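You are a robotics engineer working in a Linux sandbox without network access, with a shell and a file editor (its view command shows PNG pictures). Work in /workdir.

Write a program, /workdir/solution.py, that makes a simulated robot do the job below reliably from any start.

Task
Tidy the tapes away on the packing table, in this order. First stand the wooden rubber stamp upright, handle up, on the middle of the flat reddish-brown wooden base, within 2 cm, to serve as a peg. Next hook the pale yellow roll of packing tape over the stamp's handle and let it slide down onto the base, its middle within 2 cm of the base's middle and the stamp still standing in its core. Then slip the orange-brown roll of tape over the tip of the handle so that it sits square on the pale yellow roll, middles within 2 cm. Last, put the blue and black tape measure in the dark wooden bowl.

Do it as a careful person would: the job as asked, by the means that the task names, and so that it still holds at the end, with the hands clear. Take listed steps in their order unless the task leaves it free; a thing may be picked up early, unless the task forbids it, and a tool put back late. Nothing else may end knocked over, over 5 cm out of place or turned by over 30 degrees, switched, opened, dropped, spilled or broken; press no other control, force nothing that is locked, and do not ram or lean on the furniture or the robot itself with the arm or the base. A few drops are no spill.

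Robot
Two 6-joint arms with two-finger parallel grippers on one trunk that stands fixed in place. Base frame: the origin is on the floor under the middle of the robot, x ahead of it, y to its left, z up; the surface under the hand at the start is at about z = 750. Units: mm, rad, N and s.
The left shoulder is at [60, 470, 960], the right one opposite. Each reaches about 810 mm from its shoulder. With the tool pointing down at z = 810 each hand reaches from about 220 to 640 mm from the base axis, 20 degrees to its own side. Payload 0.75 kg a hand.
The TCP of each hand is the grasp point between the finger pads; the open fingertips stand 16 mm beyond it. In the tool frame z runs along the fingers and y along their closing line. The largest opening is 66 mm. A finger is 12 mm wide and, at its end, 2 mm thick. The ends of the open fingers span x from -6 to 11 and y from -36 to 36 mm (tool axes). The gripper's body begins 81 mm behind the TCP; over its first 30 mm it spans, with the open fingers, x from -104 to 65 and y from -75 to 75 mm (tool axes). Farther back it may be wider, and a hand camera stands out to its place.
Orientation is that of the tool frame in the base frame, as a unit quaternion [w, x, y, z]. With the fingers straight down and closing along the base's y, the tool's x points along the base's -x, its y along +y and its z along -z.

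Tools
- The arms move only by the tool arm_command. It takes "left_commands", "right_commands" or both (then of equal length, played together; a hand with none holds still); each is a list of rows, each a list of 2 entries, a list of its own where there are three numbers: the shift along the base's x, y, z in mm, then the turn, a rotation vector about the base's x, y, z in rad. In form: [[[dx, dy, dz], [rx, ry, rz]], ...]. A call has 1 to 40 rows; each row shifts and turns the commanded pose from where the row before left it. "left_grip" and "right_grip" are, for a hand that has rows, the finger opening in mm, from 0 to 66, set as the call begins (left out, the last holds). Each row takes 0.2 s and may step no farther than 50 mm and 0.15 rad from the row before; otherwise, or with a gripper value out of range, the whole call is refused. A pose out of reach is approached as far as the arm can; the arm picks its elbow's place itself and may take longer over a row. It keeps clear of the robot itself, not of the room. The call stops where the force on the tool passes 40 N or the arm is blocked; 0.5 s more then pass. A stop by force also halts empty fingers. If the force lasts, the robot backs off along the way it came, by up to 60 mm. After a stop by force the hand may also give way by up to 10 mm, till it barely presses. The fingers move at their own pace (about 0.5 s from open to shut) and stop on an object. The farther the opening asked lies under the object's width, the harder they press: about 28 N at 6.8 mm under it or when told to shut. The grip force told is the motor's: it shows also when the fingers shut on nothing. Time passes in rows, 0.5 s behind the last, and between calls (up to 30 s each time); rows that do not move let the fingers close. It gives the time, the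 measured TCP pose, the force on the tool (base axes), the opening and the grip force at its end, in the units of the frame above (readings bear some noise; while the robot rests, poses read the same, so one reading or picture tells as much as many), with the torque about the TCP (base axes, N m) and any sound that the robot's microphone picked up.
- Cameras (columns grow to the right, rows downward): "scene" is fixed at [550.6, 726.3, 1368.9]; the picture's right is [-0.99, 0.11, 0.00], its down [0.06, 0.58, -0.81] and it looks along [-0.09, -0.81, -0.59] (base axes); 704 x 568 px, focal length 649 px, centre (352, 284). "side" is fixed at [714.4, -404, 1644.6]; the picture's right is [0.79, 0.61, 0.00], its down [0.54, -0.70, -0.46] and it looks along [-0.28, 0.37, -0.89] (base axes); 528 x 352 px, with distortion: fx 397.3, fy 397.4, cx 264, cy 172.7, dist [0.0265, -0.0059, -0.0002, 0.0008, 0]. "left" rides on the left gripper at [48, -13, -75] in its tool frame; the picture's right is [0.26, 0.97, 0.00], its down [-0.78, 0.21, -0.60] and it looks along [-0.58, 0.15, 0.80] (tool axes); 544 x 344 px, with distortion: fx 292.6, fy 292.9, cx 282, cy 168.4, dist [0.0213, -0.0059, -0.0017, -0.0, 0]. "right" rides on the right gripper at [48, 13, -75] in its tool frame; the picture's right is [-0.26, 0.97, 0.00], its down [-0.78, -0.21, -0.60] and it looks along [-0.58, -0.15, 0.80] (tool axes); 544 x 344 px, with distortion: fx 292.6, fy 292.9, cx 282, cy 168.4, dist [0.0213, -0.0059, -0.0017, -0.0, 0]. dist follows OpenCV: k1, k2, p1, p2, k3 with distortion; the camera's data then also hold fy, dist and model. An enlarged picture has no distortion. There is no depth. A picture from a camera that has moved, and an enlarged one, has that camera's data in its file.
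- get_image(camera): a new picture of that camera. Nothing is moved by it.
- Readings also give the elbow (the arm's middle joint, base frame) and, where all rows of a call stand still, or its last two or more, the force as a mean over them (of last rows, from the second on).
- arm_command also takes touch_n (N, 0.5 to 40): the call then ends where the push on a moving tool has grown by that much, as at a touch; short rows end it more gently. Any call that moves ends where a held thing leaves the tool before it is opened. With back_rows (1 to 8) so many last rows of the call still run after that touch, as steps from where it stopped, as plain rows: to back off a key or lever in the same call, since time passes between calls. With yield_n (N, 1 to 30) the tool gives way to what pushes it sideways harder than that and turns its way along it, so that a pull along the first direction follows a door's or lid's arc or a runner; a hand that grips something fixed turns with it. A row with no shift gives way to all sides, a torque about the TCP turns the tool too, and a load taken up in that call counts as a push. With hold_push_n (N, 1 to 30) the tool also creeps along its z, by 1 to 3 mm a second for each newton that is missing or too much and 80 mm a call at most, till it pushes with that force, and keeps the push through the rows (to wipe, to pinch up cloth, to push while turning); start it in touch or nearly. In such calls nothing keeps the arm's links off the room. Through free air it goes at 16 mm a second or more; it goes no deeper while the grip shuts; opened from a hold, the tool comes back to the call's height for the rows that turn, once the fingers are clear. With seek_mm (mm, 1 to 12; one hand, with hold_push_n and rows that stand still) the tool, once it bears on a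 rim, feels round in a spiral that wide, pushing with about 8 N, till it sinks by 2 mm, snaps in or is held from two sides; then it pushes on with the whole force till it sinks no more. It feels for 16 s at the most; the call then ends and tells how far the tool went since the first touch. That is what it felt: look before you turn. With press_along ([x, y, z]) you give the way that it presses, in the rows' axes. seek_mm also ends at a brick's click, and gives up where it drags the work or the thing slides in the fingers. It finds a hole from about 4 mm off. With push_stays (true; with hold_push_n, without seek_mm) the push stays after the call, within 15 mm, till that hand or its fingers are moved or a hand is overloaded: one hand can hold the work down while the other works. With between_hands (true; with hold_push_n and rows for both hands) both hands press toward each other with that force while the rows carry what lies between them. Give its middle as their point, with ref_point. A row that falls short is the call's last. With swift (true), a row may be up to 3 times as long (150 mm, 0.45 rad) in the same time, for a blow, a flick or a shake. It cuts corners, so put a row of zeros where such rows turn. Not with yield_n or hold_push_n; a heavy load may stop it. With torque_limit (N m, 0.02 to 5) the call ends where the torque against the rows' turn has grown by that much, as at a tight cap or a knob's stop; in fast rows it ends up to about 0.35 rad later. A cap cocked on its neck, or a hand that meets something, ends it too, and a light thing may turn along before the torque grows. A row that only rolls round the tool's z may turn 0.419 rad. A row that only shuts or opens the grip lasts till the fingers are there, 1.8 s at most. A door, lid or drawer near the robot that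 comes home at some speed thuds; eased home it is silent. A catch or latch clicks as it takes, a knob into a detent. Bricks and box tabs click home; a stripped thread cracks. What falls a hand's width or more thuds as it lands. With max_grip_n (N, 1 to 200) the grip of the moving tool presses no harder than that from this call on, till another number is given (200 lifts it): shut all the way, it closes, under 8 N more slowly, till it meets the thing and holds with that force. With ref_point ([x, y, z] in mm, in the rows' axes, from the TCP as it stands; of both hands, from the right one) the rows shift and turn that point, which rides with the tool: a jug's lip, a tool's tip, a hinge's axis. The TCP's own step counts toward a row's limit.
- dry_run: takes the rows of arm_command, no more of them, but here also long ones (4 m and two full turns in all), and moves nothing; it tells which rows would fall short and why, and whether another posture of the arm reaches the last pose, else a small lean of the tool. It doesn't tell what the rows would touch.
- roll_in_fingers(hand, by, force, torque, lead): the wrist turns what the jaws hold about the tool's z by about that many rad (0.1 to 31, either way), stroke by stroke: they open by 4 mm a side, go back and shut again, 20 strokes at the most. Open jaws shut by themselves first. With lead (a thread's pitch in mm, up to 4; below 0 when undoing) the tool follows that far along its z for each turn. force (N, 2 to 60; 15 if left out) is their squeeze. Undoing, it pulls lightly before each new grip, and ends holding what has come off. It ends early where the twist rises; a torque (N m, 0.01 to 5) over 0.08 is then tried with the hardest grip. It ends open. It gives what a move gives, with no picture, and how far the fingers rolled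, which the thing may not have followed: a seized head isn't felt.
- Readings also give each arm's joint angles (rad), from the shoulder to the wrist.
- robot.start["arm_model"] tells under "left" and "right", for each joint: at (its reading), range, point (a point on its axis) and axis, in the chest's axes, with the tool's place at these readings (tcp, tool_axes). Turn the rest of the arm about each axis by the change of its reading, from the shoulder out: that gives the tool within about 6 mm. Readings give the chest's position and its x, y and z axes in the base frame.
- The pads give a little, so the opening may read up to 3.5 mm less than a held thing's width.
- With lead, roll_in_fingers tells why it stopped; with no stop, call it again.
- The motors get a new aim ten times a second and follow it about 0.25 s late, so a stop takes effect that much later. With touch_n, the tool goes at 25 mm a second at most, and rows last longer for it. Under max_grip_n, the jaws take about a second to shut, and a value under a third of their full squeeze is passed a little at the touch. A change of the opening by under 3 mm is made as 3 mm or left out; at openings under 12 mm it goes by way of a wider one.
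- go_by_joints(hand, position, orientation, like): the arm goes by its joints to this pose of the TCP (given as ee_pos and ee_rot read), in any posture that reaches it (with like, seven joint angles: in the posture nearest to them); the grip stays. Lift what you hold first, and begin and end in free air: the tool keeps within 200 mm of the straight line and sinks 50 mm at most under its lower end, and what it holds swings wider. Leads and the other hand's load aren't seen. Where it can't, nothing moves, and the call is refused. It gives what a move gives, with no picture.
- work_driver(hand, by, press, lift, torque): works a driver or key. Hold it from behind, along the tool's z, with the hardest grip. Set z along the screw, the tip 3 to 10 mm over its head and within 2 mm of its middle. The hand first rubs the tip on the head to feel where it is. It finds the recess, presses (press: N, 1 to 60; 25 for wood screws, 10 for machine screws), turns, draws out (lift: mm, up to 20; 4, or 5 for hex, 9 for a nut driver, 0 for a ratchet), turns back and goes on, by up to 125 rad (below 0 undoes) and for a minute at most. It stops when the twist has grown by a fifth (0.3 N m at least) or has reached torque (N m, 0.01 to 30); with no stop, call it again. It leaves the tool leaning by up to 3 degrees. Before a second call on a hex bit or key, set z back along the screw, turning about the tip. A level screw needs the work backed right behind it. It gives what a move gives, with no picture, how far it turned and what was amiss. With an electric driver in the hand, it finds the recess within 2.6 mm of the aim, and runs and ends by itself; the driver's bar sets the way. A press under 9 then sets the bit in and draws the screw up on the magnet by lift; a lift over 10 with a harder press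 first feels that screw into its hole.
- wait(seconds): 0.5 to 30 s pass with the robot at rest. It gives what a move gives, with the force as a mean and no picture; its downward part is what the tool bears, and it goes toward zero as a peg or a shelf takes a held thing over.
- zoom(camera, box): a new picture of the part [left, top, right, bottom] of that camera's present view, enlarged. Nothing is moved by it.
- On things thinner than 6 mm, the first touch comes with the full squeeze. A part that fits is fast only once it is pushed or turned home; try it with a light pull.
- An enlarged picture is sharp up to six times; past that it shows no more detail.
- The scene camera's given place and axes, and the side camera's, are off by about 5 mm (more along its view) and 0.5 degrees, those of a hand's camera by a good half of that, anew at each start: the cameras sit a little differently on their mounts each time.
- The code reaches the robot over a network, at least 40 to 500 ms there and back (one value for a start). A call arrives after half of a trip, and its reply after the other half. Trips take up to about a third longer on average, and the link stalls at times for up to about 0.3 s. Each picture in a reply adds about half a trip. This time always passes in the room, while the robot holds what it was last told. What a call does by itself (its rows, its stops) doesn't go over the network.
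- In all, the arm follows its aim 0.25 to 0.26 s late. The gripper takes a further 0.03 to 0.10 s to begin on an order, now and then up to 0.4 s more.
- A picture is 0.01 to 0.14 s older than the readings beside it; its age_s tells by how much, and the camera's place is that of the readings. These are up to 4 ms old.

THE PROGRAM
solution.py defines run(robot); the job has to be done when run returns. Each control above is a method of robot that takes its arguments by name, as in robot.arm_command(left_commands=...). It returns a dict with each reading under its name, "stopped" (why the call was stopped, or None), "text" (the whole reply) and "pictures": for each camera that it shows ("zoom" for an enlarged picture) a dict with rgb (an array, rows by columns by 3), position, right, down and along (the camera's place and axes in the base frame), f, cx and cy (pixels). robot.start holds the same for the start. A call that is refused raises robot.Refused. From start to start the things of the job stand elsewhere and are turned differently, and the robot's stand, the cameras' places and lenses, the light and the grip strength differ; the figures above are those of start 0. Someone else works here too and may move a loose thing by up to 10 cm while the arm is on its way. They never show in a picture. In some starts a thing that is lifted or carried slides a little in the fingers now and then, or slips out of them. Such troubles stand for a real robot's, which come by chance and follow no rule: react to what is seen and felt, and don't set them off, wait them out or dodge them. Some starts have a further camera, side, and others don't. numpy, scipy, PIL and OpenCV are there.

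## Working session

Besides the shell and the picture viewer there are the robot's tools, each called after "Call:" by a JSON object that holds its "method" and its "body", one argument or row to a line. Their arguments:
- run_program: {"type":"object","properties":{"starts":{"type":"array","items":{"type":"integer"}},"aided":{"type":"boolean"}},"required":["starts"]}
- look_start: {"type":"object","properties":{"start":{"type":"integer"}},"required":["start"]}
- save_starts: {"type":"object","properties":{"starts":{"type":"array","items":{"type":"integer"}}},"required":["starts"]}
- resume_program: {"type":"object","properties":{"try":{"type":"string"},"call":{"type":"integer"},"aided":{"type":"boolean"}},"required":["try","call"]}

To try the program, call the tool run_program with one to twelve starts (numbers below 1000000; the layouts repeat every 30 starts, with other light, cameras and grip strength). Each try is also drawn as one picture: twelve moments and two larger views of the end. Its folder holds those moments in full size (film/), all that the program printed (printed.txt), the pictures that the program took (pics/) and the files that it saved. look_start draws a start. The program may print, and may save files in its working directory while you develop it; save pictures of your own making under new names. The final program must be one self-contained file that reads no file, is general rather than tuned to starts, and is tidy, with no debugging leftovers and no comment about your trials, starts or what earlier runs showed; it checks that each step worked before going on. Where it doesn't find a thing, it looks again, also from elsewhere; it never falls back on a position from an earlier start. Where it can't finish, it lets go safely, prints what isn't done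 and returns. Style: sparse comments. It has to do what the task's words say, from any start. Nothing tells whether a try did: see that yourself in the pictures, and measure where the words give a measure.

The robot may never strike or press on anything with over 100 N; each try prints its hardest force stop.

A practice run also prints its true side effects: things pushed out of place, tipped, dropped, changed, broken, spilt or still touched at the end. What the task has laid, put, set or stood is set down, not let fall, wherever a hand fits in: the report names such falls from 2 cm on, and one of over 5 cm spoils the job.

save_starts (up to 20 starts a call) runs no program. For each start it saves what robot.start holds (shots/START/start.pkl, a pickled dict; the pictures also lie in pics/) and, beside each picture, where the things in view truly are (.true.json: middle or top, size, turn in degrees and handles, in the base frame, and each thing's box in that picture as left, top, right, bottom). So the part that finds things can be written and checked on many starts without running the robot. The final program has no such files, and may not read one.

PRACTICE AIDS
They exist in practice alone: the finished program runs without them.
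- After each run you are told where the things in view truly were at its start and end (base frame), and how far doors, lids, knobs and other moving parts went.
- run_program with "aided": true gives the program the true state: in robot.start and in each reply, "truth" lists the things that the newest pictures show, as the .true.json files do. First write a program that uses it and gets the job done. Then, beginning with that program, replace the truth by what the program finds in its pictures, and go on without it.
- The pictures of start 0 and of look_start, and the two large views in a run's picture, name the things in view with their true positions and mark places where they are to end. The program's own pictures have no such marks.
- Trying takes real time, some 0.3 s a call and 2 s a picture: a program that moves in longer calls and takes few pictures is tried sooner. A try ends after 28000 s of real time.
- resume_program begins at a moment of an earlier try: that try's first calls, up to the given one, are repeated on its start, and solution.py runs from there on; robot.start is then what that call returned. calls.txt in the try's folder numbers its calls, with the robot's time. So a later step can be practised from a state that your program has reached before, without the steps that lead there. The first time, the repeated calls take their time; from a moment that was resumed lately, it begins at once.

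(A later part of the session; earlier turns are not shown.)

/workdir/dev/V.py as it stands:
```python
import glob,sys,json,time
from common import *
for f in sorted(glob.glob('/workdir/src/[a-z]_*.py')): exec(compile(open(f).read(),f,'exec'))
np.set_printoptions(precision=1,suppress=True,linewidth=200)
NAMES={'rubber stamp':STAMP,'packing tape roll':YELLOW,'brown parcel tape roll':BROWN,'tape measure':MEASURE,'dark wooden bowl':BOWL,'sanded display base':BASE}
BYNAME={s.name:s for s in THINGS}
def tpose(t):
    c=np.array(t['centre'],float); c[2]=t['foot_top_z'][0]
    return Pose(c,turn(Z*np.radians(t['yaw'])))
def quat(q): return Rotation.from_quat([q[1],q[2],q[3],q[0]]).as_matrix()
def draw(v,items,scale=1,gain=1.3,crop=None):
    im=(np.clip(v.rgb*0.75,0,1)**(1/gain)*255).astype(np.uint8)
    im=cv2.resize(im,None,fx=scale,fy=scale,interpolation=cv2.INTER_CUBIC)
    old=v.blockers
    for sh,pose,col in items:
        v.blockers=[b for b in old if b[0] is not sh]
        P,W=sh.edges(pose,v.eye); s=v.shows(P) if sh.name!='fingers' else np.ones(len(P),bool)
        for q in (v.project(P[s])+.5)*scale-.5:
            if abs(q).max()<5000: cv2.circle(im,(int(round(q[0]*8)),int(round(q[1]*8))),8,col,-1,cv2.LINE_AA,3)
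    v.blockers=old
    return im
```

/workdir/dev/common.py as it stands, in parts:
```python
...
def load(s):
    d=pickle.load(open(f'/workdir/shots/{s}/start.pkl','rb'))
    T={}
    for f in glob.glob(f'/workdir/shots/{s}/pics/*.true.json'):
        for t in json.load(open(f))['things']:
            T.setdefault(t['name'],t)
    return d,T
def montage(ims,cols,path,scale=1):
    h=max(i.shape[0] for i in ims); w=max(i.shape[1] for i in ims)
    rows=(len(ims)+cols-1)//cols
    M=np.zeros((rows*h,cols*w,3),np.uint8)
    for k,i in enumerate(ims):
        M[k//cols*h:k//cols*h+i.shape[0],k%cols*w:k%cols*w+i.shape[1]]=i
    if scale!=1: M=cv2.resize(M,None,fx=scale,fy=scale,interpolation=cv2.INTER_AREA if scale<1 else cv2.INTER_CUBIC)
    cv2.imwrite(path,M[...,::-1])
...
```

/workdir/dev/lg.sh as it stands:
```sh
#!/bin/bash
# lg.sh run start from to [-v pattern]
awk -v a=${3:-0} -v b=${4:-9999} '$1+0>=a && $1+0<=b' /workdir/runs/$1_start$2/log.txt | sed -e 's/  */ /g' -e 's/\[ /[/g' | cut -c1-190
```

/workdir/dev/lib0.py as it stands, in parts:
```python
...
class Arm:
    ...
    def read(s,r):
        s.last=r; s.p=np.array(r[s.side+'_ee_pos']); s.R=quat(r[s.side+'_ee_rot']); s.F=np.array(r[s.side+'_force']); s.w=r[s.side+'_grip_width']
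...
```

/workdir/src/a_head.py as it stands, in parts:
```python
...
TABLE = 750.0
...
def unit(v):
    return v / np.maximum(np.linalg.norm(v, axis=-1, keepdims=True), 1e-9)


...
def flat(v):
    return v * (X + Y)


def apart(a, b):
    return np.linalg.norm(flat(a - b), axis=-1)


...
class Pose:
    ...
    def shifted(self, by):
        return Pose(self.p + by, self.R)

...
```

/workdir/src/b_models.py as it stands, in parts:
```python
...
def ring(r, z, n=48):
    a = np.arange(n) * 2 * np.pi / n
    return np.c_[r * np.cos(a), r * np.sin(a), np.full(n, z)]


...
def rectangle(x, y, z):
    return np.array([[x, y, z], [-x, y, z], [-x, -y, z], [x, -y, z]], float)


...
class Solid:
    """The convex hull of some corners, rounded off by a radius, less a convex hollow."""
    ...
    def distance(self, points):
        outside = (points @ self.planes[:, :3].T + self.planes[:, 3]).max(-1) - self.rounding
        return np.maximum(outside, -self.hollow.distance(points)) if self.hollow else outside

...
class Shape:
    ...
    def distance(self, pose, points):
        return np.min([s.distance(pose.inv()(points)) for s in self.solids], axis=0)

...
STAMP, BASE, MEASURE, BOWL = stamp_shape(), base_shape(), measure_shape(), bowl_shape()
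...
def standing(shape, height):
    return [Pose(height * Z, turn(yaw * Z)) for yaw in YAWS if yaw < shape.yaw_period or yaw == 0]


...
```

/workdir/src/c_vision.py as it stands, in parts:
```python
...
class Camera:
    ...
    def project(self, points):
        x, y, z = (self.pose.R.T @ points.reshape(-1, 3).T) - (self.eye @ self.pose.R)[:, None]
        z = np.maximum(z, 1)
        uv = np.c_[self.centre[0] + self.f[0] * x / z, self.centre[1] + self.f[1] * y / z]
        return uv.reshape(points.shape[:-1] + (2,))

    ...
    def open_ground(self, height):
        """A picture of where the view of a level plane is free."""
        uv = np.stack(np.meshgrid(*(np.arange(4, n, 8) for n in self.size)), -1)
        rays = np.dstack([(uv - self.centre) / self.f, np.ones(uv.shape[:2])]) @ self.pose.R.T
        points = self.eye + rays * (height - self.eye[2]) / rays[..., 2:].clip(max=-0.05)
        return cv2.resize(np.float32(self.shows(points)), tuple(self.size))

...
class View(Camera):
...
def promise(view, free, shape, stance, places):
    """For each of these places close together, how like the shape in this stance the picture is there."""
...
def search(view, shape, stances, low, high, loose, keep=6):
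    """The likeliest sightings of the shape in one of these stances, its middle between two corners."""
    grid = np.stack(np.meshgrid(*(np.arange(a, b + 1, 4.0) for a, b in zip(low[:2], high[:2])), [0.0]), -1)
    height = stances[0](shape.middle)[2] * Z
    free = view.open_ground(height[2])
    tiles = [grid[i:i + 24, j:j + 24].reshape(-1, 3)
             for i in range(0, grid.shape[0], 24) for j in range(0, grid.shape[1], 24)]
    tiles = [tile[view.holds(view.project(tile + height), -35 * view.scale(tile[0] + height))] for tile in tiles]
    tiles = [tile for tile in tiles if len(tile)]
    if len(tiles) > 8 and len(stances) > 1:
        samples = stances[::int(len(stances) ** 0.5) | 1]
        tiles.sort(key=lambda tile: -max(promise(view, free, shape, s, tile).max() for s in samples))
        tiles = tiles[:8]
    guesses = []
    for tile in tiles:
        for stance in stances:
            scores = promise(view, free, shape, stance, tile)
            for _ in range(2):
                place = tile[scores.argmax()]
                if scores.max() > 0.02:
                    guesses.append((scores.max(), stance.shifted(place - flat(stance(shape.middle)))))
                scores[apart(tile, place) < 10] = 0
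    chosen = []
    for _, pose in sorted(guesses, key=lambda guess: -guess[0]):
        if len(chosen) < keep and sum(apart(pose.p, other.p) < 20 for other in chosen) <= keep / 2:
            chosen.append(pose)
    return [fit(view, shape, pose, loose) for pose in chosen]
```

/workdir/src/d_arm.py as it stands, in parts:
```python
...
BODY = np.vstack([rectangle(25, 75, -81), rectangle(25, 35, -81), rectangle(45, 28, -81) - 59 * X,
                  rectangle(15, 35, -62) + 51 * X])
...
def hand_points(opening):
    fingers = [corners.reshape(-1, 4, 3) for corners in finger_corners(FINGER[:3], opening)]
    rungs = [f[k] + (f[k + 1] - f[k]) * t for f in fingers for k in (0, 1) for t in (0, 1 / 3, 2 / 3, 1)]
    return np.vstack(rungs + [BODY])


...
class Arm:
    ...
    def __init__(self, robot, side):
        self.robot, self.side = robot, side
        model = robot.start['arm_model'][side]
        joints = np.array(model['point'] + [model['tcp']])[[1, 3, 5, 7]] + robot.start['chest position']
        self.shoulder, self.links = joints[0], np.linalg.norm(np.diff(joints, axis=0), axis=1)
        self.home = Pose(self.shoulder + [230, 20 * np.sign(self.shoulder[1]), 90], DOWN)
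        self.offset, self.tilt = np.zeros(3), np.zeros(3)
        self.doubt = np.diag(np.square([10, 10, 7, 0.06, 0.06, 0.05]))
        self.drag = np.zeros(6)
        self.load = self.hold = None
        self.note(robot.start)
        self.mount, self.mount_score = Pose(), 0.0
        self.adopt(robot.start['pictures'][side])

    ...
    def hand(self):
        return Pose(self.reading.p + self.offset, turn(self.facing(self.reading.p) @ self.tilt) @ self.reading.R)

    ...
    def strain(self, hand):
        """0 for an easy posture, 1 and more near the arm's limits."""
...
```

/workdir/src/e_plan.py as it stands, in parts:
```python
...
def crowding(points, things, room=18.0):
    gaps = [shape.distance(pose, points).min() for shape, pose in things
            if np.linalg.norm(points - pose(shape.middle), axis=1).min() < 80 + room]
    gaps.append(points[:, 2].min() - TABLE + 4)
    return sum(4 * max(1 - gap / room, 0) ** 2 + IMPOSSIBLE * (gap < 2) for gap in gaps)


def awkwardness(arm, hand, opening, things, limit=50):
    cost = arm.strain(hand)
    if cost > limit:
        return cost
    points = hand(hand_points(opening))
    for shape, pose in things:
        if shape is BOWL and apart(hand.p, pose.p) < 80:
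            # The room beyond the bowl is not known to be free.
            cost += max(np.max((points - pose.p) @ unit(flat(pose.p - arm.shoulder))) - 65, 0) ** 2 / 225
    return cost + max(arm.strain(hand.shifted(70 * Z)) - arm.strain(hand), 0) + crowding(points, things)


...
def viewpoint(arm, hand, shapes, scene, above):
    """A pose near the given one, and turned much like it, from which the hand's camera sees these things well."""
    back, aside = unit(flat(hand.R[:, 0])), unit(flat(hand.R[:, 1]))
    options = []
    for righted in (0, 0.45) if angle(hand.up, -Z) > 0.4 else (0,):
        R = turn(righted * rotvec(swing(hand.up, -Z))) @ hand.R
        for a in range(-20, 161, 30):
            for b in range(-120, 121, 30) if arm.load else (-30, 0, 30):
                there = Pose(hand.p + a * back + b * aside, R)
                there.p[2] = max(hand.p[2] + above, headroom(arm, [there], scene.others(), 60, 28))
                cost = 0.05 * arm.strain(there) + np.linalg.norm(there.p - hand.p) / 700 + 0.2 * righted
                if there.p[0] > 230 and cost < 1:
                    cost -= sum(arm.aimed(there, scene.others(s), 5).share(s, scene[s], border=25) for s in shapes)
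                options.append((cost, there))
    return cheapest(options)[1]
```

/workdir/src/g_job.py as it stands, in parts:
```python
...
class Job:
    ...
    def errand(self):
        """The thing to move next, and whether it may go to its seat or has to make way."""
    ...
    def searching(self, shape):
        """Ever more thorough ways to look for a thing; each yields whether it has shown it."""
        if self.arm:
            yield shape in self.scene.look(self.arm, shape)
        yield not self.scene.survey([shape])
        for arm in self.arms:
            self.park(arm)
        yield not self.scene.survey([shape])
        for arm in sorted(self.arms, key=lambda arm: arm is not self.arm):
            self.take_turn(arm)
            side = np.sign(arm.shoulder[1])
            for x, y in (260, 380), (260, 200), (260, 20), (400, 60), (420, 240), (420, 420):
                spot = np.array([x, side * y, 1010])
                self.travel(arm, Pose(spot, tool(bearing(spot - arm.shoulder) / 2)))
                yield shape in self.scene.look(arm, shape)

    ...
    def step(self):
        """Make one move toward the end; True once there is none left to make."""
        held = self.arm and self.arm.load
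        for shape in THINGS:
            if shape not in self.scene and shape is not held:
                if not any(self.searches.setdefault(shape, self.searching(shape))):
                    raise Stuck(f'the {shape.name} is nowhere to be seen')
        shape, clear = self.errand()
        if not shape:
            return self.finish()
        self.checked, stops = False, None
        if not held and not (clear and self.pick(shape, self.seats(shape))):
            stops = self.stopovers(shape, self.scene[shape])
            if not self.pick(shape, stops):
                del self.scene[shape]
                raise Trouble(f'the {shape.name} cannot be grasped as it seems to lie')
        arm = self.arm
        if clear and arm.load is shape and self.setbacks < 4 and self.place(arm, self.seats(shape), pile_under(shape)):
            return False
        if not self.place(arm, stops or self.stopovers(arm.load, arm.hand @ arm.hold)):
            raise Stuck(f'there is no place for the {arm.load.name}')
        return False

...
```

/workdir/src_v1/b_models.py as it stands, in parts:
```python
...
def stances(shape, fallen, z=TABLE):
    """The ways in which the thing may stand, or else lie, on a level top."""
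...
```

```bash
cd /workdir/dev; cat > t17.py <<'E'
from V import *
ims=[]
for s in map(int,sys.argv[1:]):
    st=pickle.load(open('/workdir/shots/%d/start.pkl'%s,'rb'))
    T=json.load(open(glob.glob('/workdir/shots/%d/pics/*scene.true.json'%s)[0])); T=T if isinstance(T,list) else T.get('things',T)
    T={NAMES[t['name']]:t for t in T if t['name'] in NAMES and 'centre' in t}
    view=View(st['pictures']['scene'])
    p=tpose(T[BASE])
    r=search(view,BASE,standing(BASE,TABLE),p.p-40,p.p+40,[50,50,1,.005,.005,.3])
    for g in r[:3]: print(s,'   ',g.pose.p.round(),'%.2f %.2f %.2f  %.2f'%(g.outline,g.colour,g.in_view,g.score))
    grid=np.stack(np.meshgrid(np.arange(-48,48,4.),np.arange(-48,48,4.),[0.]),-1).reshape(-1,3)+flat(p.p)
    free=view.open_ground(760)
    print([round(promise(view,free,BASE,k,grid).max(),2) for k in standing(BASE,TABLE)])
    ims.append(draw(view,[(BASE,r[0].pose,(0,255,0))])[100:])
cv2.imwrite('a.png',np.hstack(ims)[...,::-1])
E
OMP_NUM_THREADS=1 python t17.py 8 9 29; grep -n 'F \[' ../runs/015_start4/log.txt | grep -i 'force on' | cut -c1-200;  ./lg.sh 015 4 105 140
```

```text
8     [371.  10. 750.] 0.90 0.95 1.00  0.88
8     [371.  10. 750.] 0.90 0.95 1.00  0.88
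8     [371.  10. 750.] 0.90 0.95 1.00  0.88
[np.float64(0.14), np.float64(0.25), np.float64(0.23), np.float64(0.14), np.float64(0.07), np.float64(0.12), np.float64(0.18), np.float64(0.57), np.float64(0.54), np.float64(0.16), np.float64(0.09), np.float64(0.07)]
9     [ 437. -102.  750.] 0.91 0.99 1.00  0.91
9     [ 451. -109.  750.] 0.63 0.88 1.00  0.60
9     [ 437. -102.  750.] 0.92 0.99 1.00  0.91
[np.float64(0.11), np.float64(0.06), np.float64(0.07), np.float64(0.21), np.float64(0.81), np.float64(0.38), np.float64(0.1), np.float64(0.07), np.float64(0.09), np.float64(0.2), np.float64(0.31), np.float64(0.19)]
29     [421.  -3. 750.] 0.90 0.99 1.00  0.90
29     [430.   2. 750.] 0.65 0.93 1.00  0.63
29     [420.   2. 750.] 0.48 0.94 1.00  0.47
[np.float64(0.11), np.float64(0.23), np.float64(0.28), np.float64(0.14), np.float64(0.07), np.float64(0.06), np.float64(0.11), np.float64(0.37), np.float64(0.67), np.float64(0.18), np.float64(0.08), np.float64(0.06)]
189:120 mv l 22 [135 -76 -15] -> [604.3 289.6 880.1] F [14 -4 -1] w 31.8 stopped in row 22 (left hand): the force on the tool passed its limit at 40 N (the readings are from after the stop); the comma
105 hunt base False base [420 -19 760]
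105 #25 brown 0.80/0.88/0.88 base 0.76/0.40/0.32 | dtilt [-0.1 -0.1 -0.2] doff [-0.2 0.9 2.2]
105 world base [420 -19 760] bowl [548 258 778] tape [458 371 784] stamp [422 -15 809] yello [424 -13 794] brown [426 -15 842]
105 PICK tape measure
106 mv l 3 [0 0 0] -> [305.8 87.6 930. ] F [8 -13 -2] w 66.1 
107 mv l 18 [129 278 -31] -> [433.6 360.5 912.2] F [-17 3 -3] w 66.1 
108 mv l 2 [-2 6 2] -> [431.8 367. 909.2] F [12 -4 2] w 66.1 
109 mv l 3 [-1 -2 -35] -> [433.7 365.6 883.4] F [3 -1 6] w 66.1 
110 #26 tape 0.73/0.94/1.00 | dtilt [0.4 0.5 -0.1] doff [1. 1. -2.4]
111 mv l 3 [0 0 0] -> [432.8 365.5 881.8] F [1 0 5] w 66.1 
112 mv l 4 [42 6 -14] -> [469.3 370.5 864.6] F [-17 4 0] w 66.1 
113 mv l 2 [-2 -4 -17] -> [471.1 368.5 851.7] F [2 0 6] w 66.1 
114 #27 tape 0.76/0.95/0.98 | dtilt [0.9 0. 0. ] doff [0.9 -1.1 -0.7]
115 mv l 7 [-2 4 -52] -> [470.9 369.9 799.3] F [5 -1 6] w 66.1 
116 mv l 3 [0 0 0] -> [470.4 370.2 798.2] F [7 -1 10] w 31.8 
117 mv l 5 [9 -1 49] -> [469.5 370.6 823. ] F [1 -1 -13] w 31.8 
117 TRUE tape [466, 370, 808] yaw -172 tilt 0 foot 774
118 #28 | dtilt [0. 0. 0.] doff [0. 0. 0.]
118 load [2.6 0.2 11.8] d [-0.7 0.2 0.1] tilt 1.0 0.78/0.89/0.79
118 PLACE left
119 mv l 5 [-2 0 58] -> [471.2 370.6 880.6] F [-1 0 -12] w 31.8 
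119 TRUE tape [468, 370, 866] yaw -172 tilt 0 foot 832
120 mv l 22 [135 -76 -15] -> [604.3 289.6 880.1] F [14 -4 -1] w 31.8 stopped in row 22 (left hand): the force on the tool passed its limit at 40 N (the readings are from after the stop); the
120 TRUE tape [605, 286, 865] yaw -76 tilt 3 foot 830
120 TROUBLE the left arm stopped in row 22 (left hand): the force on the tool passed its limit at 40 N (the readings are from after the stop); the commanded pose is now the measured one
120 RECOVER
121 mv l 3 [2 0 29] -> [603.2 289.5 889.6] F [-8 2 -10] w 31.8 
121 TRUE tape [603, 286, 874] yaw -76 tilt 3 foot 839
121 PLACE left
122 mv l 2 [5 8 -11] -> [605.7 294.5 876.5] F [34 -9 -3] w 31.8 
122 TRUE tape [607, 290, 862] yaw -75 tilt 1 foot 828
123 mv l 2 [5 3 5] -> [606.2 295.5 879.6] F [-23 3 -13] w 31.8 
123 TRUE tape [607, 291, 865] yaw -74 tilt 1 foot 831
124 #29 bowl 0.84/0.93/0.29 | dtilt [-0.8 -1.6 -0. ] doff [0.4 0.3 5.3]
124 load [2.5 0.1 12.1] d [-0.1 -0.1 0.2] tilt 2.1 0.77/0.80/0.78 REL dist 61 err [0.8 0.3 5.9] true tilt 1
125 mv l 5 [-54 -35 -6] -> [560.3 266.4 879.8] F [28 -9 -4] w 31.8 
125 TRUE tape [561, 263, 865] yaw -74 tilt 2 foot 830
126 mv l 2 [-5 -4 -4] -> [555. 262.8 876.1] F [28 -9 -5] w 31.8 
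126 TRUE tape [555, 259, 861] yaw -74 tilt 3 foot 826
127 mv l 2 [-3 3 -35] -> [554.5 263.2 866.1] F [4 -1 4] w 31.8 
127 TRUE tape [555, 259, 851] yaw -75 tilt 2 foot 816
128 #30 bowl 1.00/0.89/0.21 | dtilt [-1.1 1.6 0.2] doff [2.9 0.8 -2. ]
128 load [2.5 0.1 12. ] d [0. 0.1 -0. ] tilt 1.7 0.77/0.81/0.77 REL dist 2 err [-1.6 1.1 4.2] true tilt 2
129 mv l 7 [-4 -3 -48] -> [550.9 262.9 819. ] F [4 0 4] w 31.8 
129 TRUE tape [552, 259, 804] yaw -75 tilt 2 foot 769
130 #31 | dtilt [0. 0. 0.] doff [0. 0. 0.]
130 load [2.7 0.2 11.4] d [0.2 0. -0.6] tilt 0.1 0.79/0.80/0.80
131 mv l 5 [2 -2 -16] -> [554.6 262.1 815.5] F [-20 9 15] w 31.8 
131 TRUE tape [555, 258, 801] yaw -75 tilt 2 foot 766
132 mv l 2 [2 0 13] -> [555. 261.8 815.5] F [3 -1 6] w 31.8 
133 mv l 3 [0 0 0] -> [555. 261.7 815.6] F [2 -1 0] w 40.6 
134 mv l 8 [6 -1 81] -> [556.9 259.9 871.9] F [0 0 -9] w 40.6 
134 INSPECT tape measure
135 mv l 3 [0 0 0] -> [557.1 259.6 873.9] F [6 -1 -7] w 65.8 
136 mv l 5 [11 -65 -11] -> [569.9 194.4 883.1] F [-26 13 -2] w 65.8 
137 #32 bowl 0.72/0.86/0.86 tape ~ 0.70/0.93/0.99 | dtilt [-1. 1.5 0.1] doff [1.9 -1.2 -0.9]
137 world base [420 -19 760] bowl [548 259 778] stamp [422 -15 809] yello [424 -13 794] brown [426 -15 842] tape ~1 [552 256 803]
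137 FINISH
138 mv l 25 [-280 298 167] -> [295.7 489.7 1052.3] F [11 -1 1] w 65.8 
139 cpu 33
```

View /workdir/dev/a.png

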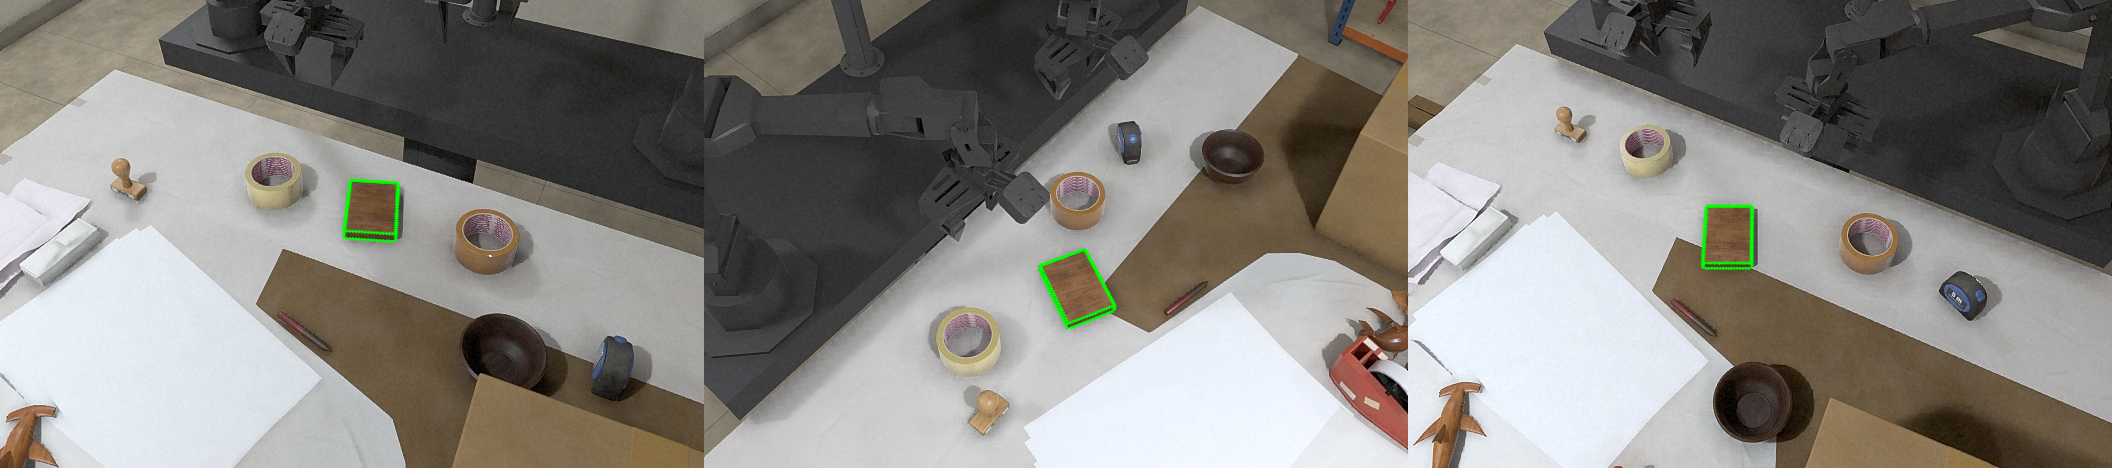

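```bash
cd /workdir/dev; cat show.py; ls ../runs/015_start4/film; python show.py 015 4 29-32
```

```text
import sys
from V import *
d=glob.glob('/workdir/runs/%s_start%s'%(sys.argv[1],sys.argv[2]))[0]; L=logof(d+'/log.pkl')
idx=[]
for a in sys.argv[3:]:
    if '-' in a: x,y=a.split('-'); idx+=range(int(x),min(int(y)+1,len(L)))
    else: idx.append(int(a))
ims=[]
for i in idx or range(len(L)):
    r=L[i]; v=View(r['pic']); v.pose=Pose(*r['cam']); H=Pose(*r['hand'])
    items=[(BYNAME[n],Pose(*p),(0,255,0) if n in r['found'] else (255,0,255)) for n,p in r['world'].items()]
    if r['load']: items.append((BYNAME[r['load'][0]],Pose(*r['load'][1]),(0,200,255)))
    v.blockers=[(s,p,0) for s,p,_ in items]+([(finger_shape(FINGER,r['width']),H,0)] if r['width'] is not None else [])
    im=draw(v,items); cv2.putText(im,str(i),(4,22),0,.8,(255,0,0),2); ims.append(im)
n=len(ims); cols=1 if n==1 else 2 if n<=4 else 3 if n<=9 else 4
montage(ims,cols,'/workdir/dev/a.png',min(1.4,1500/(cols*max(i.shape[1] for i in ims))))
00_0s.png
01_26s.png
02_44s.png
03_70s.png
04_92s.png
05_110s.png
06_132s.png
07_159s.png
08_192s.png
09_244s.png
10_286s.png
11_305s.png
```

View /workdir/runs/015_start4/film.png

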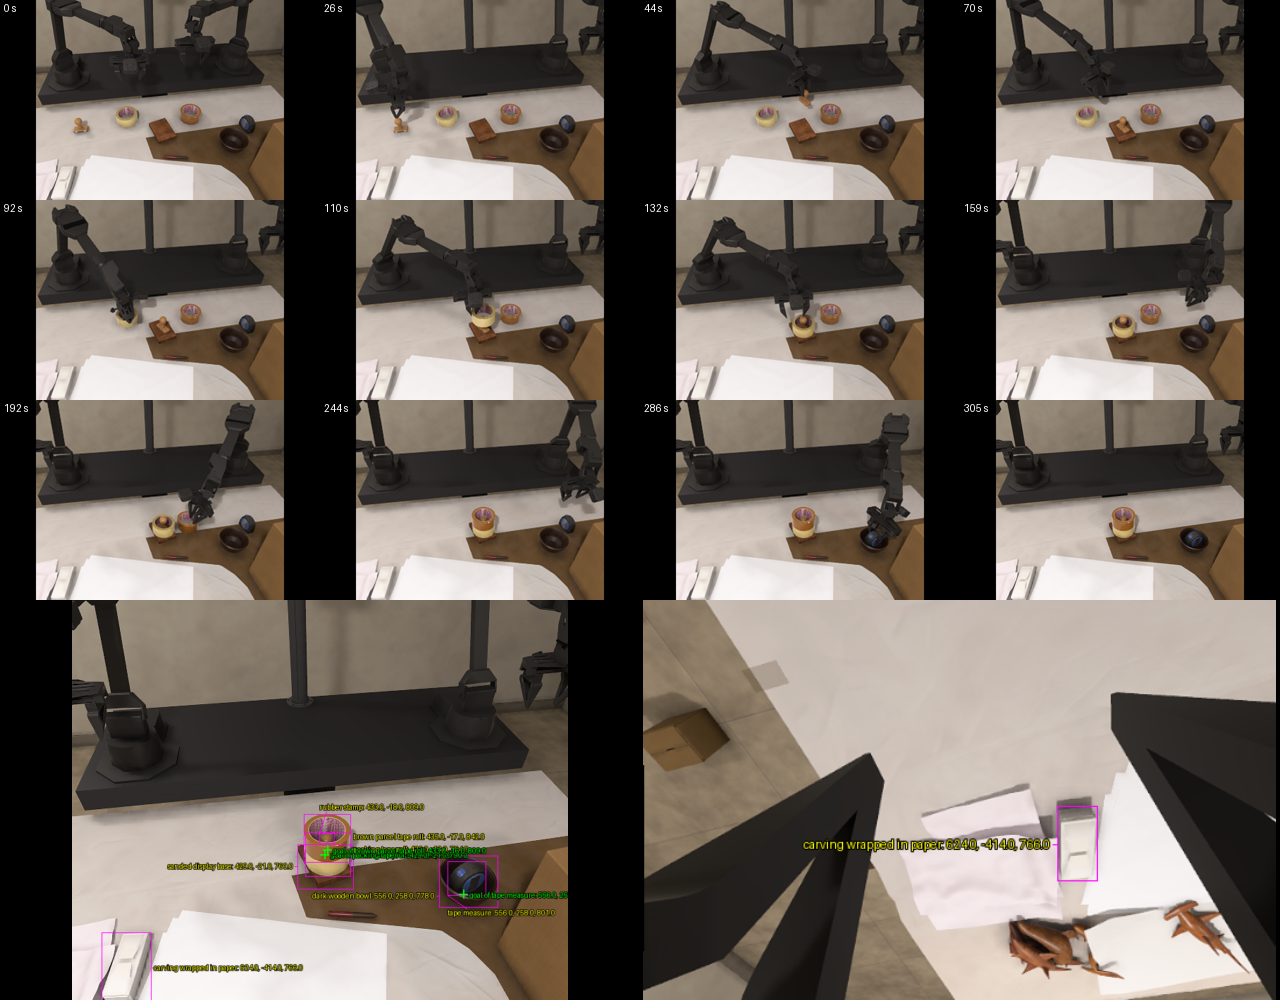

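View /workdir/dev/a.png

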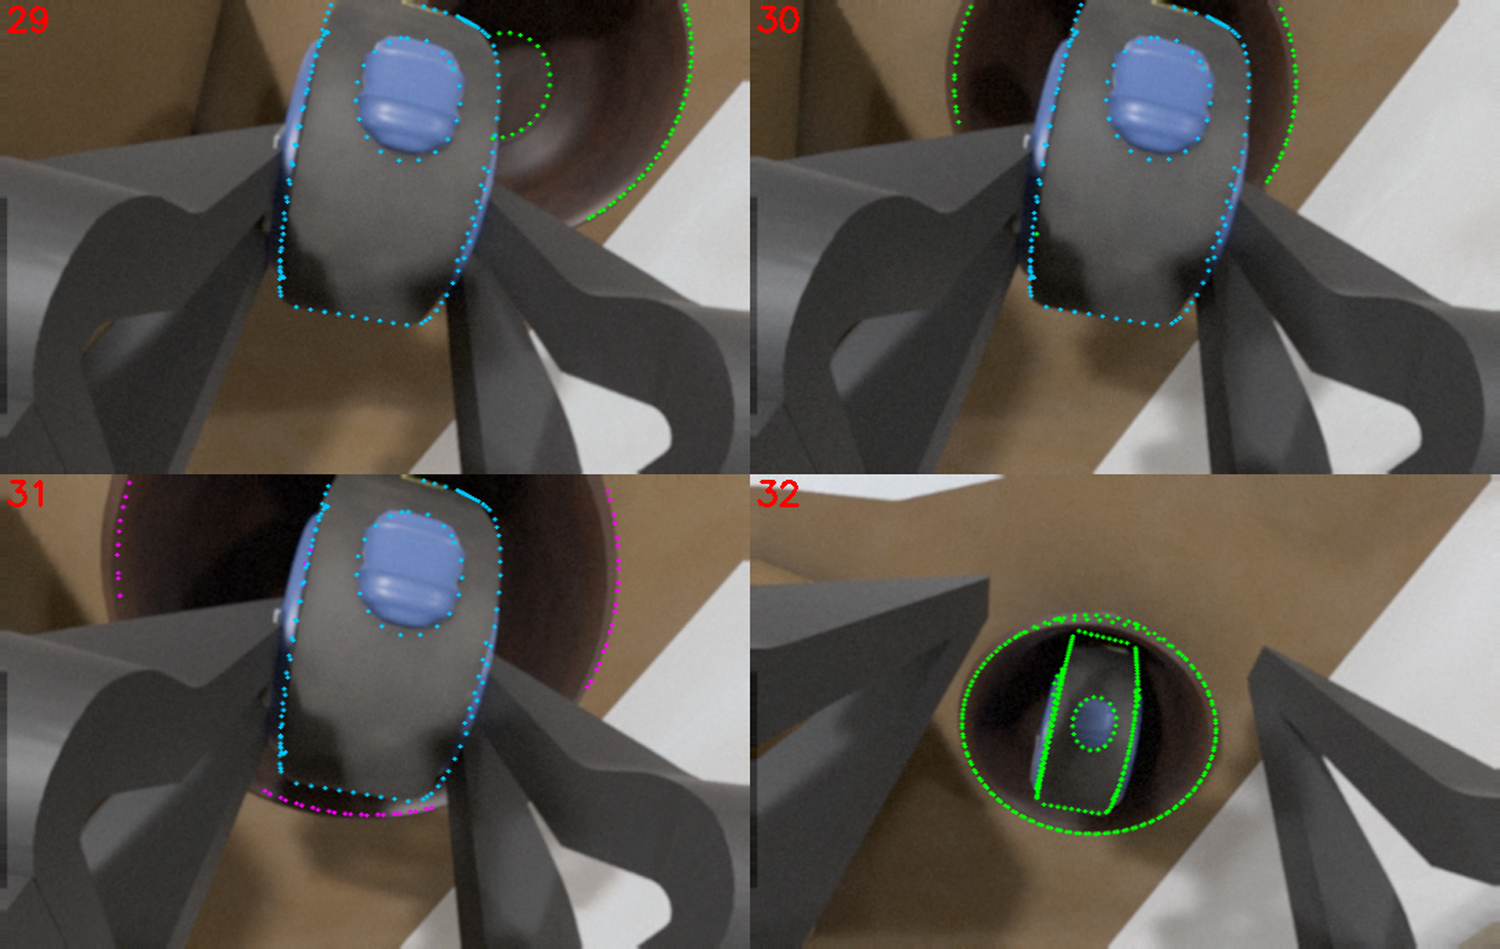

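```bash
cd /workdir/dev; cat > t18.py <<'E'
from V import *
ims=[]
for s in map(int,sys.argv[1:]):
    st=pickle.load(open('/workdir/shots/%d/start.pkl'%s,'rb'))
    T=json.load(open(glob.glob('/workdir/shots/%d/pics/*scene.true.json'%s)[0])); T=T if isinstance(T,list) else T.get('things',T)
    print(s,[(t['name'],t['centre'][:2]) for t in T if 'pen' in t['name'] or 'carton' in t['name'] or 'box' in t['name'] or 'dark wooden' in t['name']])
    for cam in ('scene','side'):
        if cam not in st['pictures']: continue
        v=View(st['pictures'][cam]); im=draw(v,[])
        for x in range(500,901,100):
            for y in range(100,701,100):
                q=v.project(np.array([[x,y,750.]]))[0].astype(int)
                if abs(q).max()<3000:
                    cv2.circle(im,tuple(map(int,q)),2,(255,0,0),-1); cv2.putText(im,'%d,%d'%(x/100,y/100),(int(q[0])+3,int(q[1])),0,.4,(255,255,0),1)
        ims.append(im)
montage(ims,3,'a.png',0.9)
E
OMP_NUM_THREADS=1 python t18.py 4 0 8 9
```

```text
4 [('dark red pen', [577.0, 13.0]), ('dark wooden bowl', [555.0, 258.0])]
0 [('dark red pen', [627.0, -37.0]), ('dark wooden bowl', [689.0, 111.0])]
8 [('dark red pen', [627.0, 13.0])]
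9 [('dark red pen', [577.0, 13.0]), ('dark wooden bowl', [482.0, 297.0])]
```

View /workdir/dev/a.png

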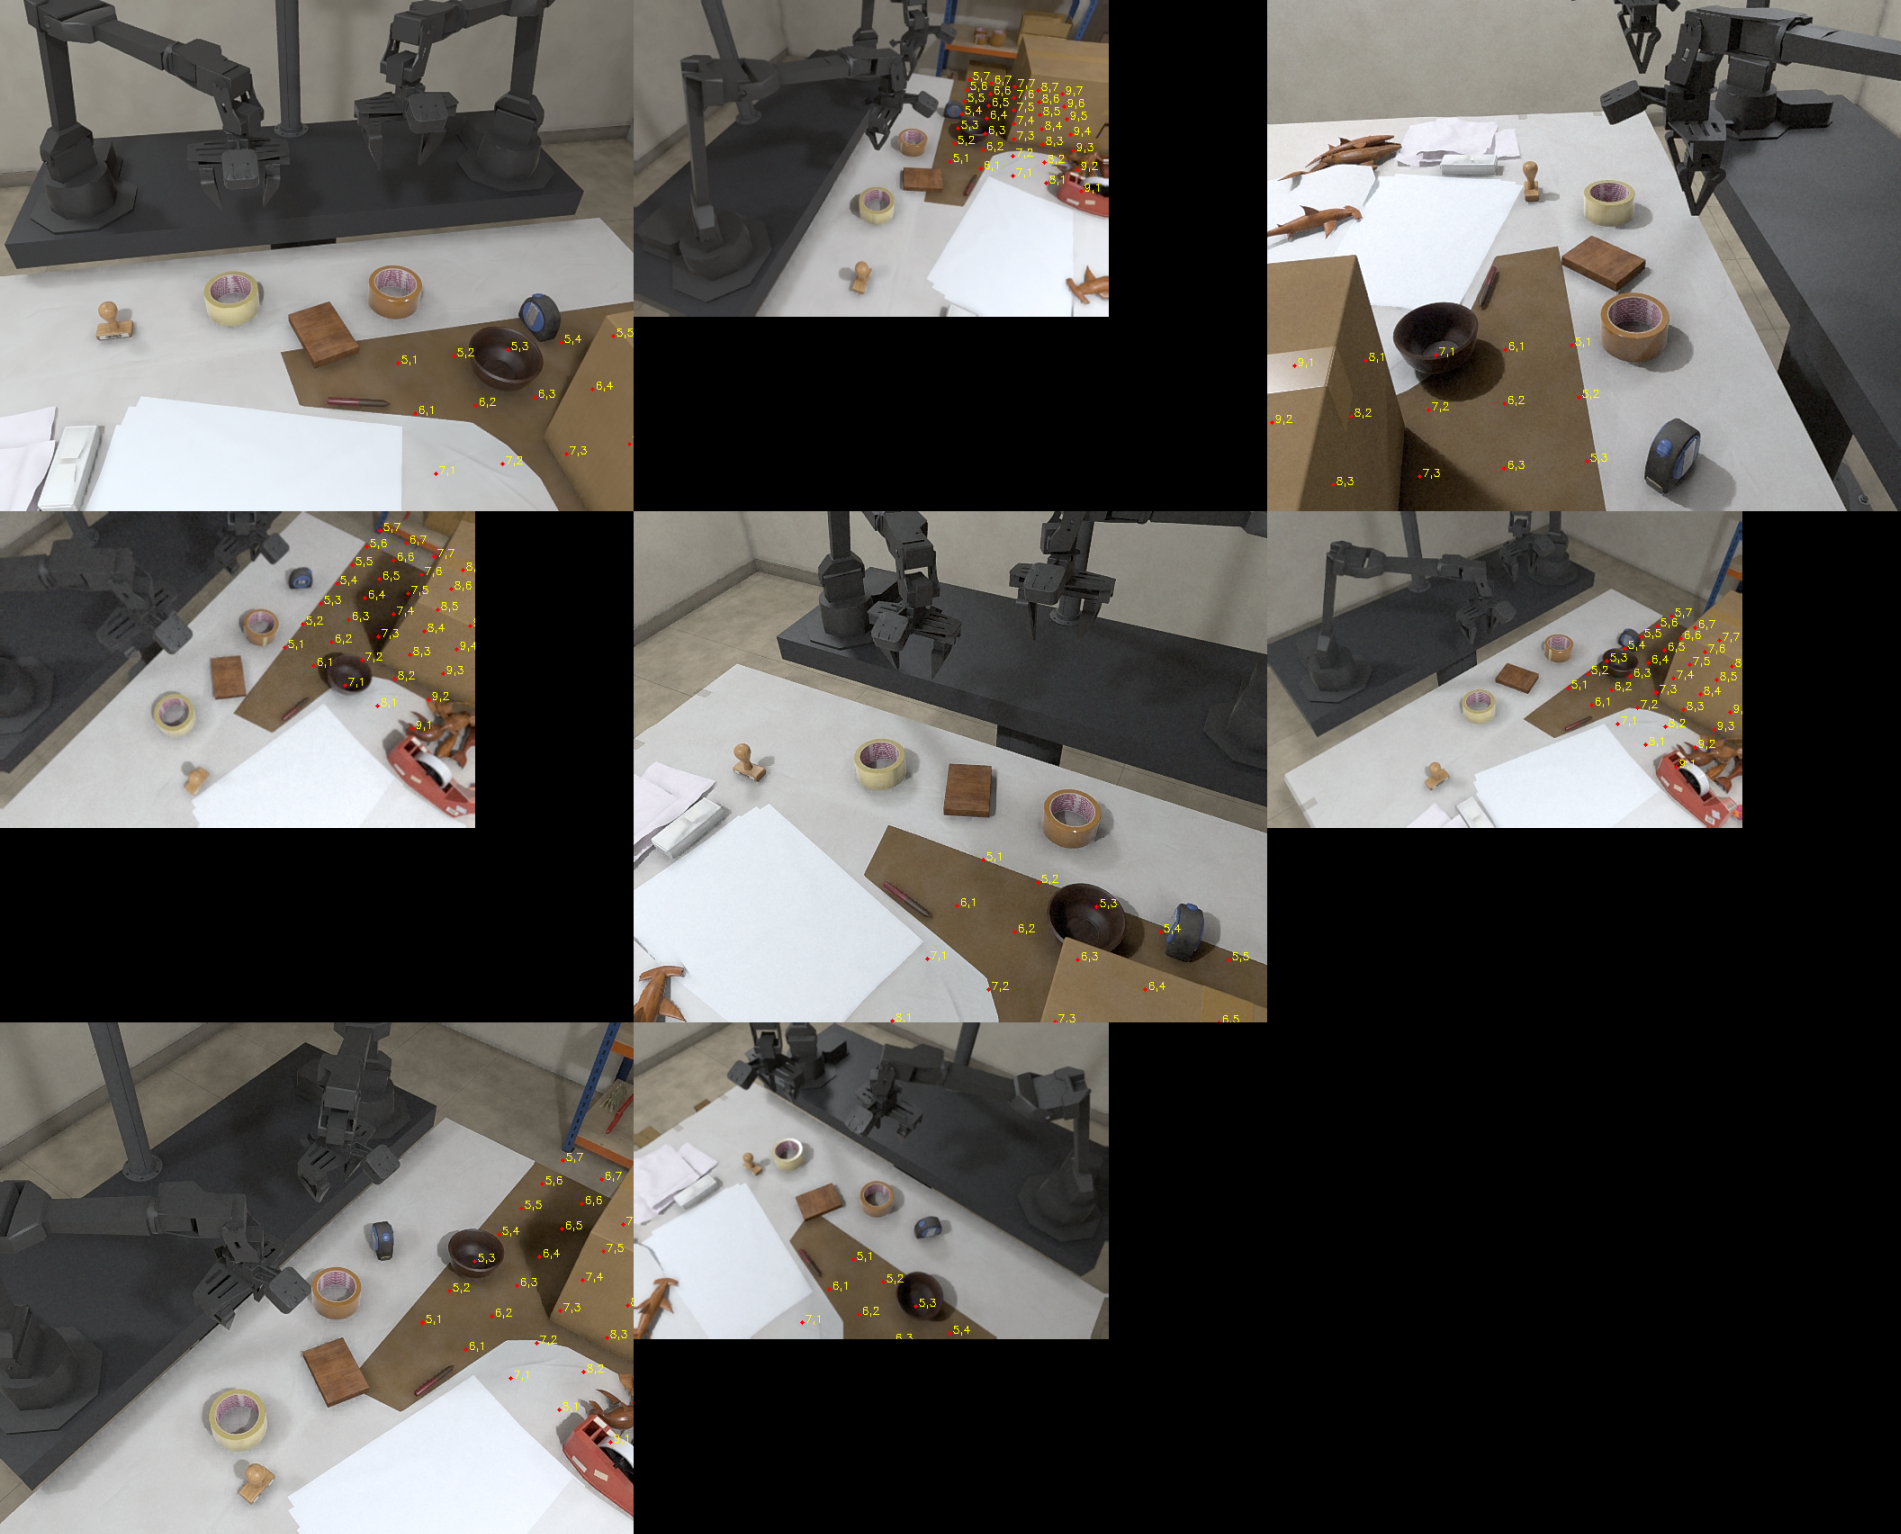

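```bash
cd /workdir; python - <<'E'
import re
def sub(f,a,b,n=1):
    s=open(f).read(); assert s.count(a)>=1,(f,a); assert n!=1 or s.count(a)==1,(f,a,s.count(a)); open(f,'w').write(s.replace(a,b))
sub('src/c_vision.py',"""    if len(tiles) > 8 and len(stances) > 1:
        samples = stances[::int(len(stances) ** 0.5) | 1]
        tiles.sort(key=lambda tile: -max(promise(view, free, shape, s, tile).max() for s in samples))
        tiles = tiles[:8]
""","""    if len(tiles) > 10 and len(stances) > 30:
        tiles.sort(key=lambda tile: -max(promise(view, free, shape, s, tile).max() for s in stances[::5]))
        tiles = tiles[:10]
""")
sub('src/e_plan.py',"""    points = hand(hand_points(opening))
    for shape, pose in things:
        if shape is BOWL and apart(hand.p, pose.p) < 80:
            # The room beyond the bowl is not known to be free.
            cost += max(np.max((points - pose.p) @ unit(flat(pose.p - arm.shoulder))) - 65, 0) ** 2 / 225
    return cost + max(arm.strain(hand.shifted(70 * Z)) - arm.strain(hand), 0) + crowding(points, things)
""","""    cost = max(cost, arm.strain(hand.shifted(70 * Z)))
    return cost + trespass(arm, hand) + crowding(hand(hand_points(opening)), things)
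""")
sub('src/e_plan.py',"""def awkwardness(""",'''def known_room(places):
    """The room between the robot and these places. Beyond it, something tall may stand."""
    outline = np.vstack([rectangle(590, 800, 0)] + [ring(70, 0, 12) + flat(place) for place in places])
    return Solid(np.vstack([outline, outline + 2000 * Z]))


def trespass(arm, hand):
    return (max(arm.room.distance(hand(BODY)).max(), 0) / 15) ** 2


def awkwardness(''')
sub('src/e_plan.py',"""                cost = 0.05 * arm.strain(there) + np.linalg.norm(there.p - hand.p) / 700 + 0.2 * righted
""","""                cost = 0.05 * arm.strain(there) + 0.3 * trespass(arm, there)
                cost += np.linalg.norm(there.p - hand.p) / 700 + 0.2 * righted
""")
sub('src/d_arm.py',"""        self.load = self.hold = None
""","""        self.load = self.hold = self.room = None
""")
sub('src/g_job.py',"""        shape, clear = self.errand()
        if not shape:""","""        for arm in self.arms:
            arm.room = known_room(self.bare_spots + [pose.p for pose in self.scene.values()])
        shape, clear = self.errand()
        if not shape:""")
E
cat > dev/pens.py <<'E'
import json,glob
PEN={};TRUE={}
for s in range(30):
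    TRUE[s]={}
    for f in glob.glob('/workdir/shots/%d/pics/*.true.json'%s)+glob.glob('/workdir/shots/%d/pics/*.true.json'%(s+30)):
        T=json.load(open(f)); T=T if isinstance(T,list) else T.get('things',T)
        for t in T:
            if 'centre' in t: TRUE[s][t['name']]=t
    if 'dark red pen' in TRUE[s]: PEN[s]=TRUE[s]['dark red pen']['centre'][:2]
if __name__=='__main__':
    import numpy as np
    for s in range(30):
        if s not in PEN: print(s,'no pen'); continue
        c=np.array(PEN[s])+[103,267]
        d=lambda n: round(float(np.linalg.norm((c-TRUE[s][n]['centre'][:2]).clip(0)))) if n in TRUE[s] else None
        print(s,c.astype(int),d('dark wooden bowl'),d('tape measure'),end=' | ')
E
cd dev; python pens.py
```

```text
0 [730 230] 126 328 | 1 [680 280] 164 277 | 2 [680 380] 131 191 | 3 [630 330] 183 326 | 4 [680 280] 127 213 | 5 [730 280] 210 390 | 6 [730 230] 178 134 | 7 [730 280] 168 390 | 8 [730 280] 171 229 | 9 [680 280] 198 383 | 10 [680 280] 132 347 | 11 [680 330] 102 215 | 12 [730 280] 262 321 | 13 [680 330] 119 384 | 14 [730 280] 131 316 | 15 [680 280] 188 347 | 16 [730 280] 159 295 | 17 [680 330] 127 261 | 18 [730 330] 149 321 | 19 [730 280] None 415 | 20 [730 280] None 248 | 21 [680 330] 168 353 | 22 [730 330] 161 283 | 23 [680 280] 177 230 | 24 [730 280] 134 370 | 25 [680 230] 110 387 | 26 [680 330] 168 167 | 27 no pen
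28 [630 230] 138 338 | 29 [680 280] 111 339 | 
```

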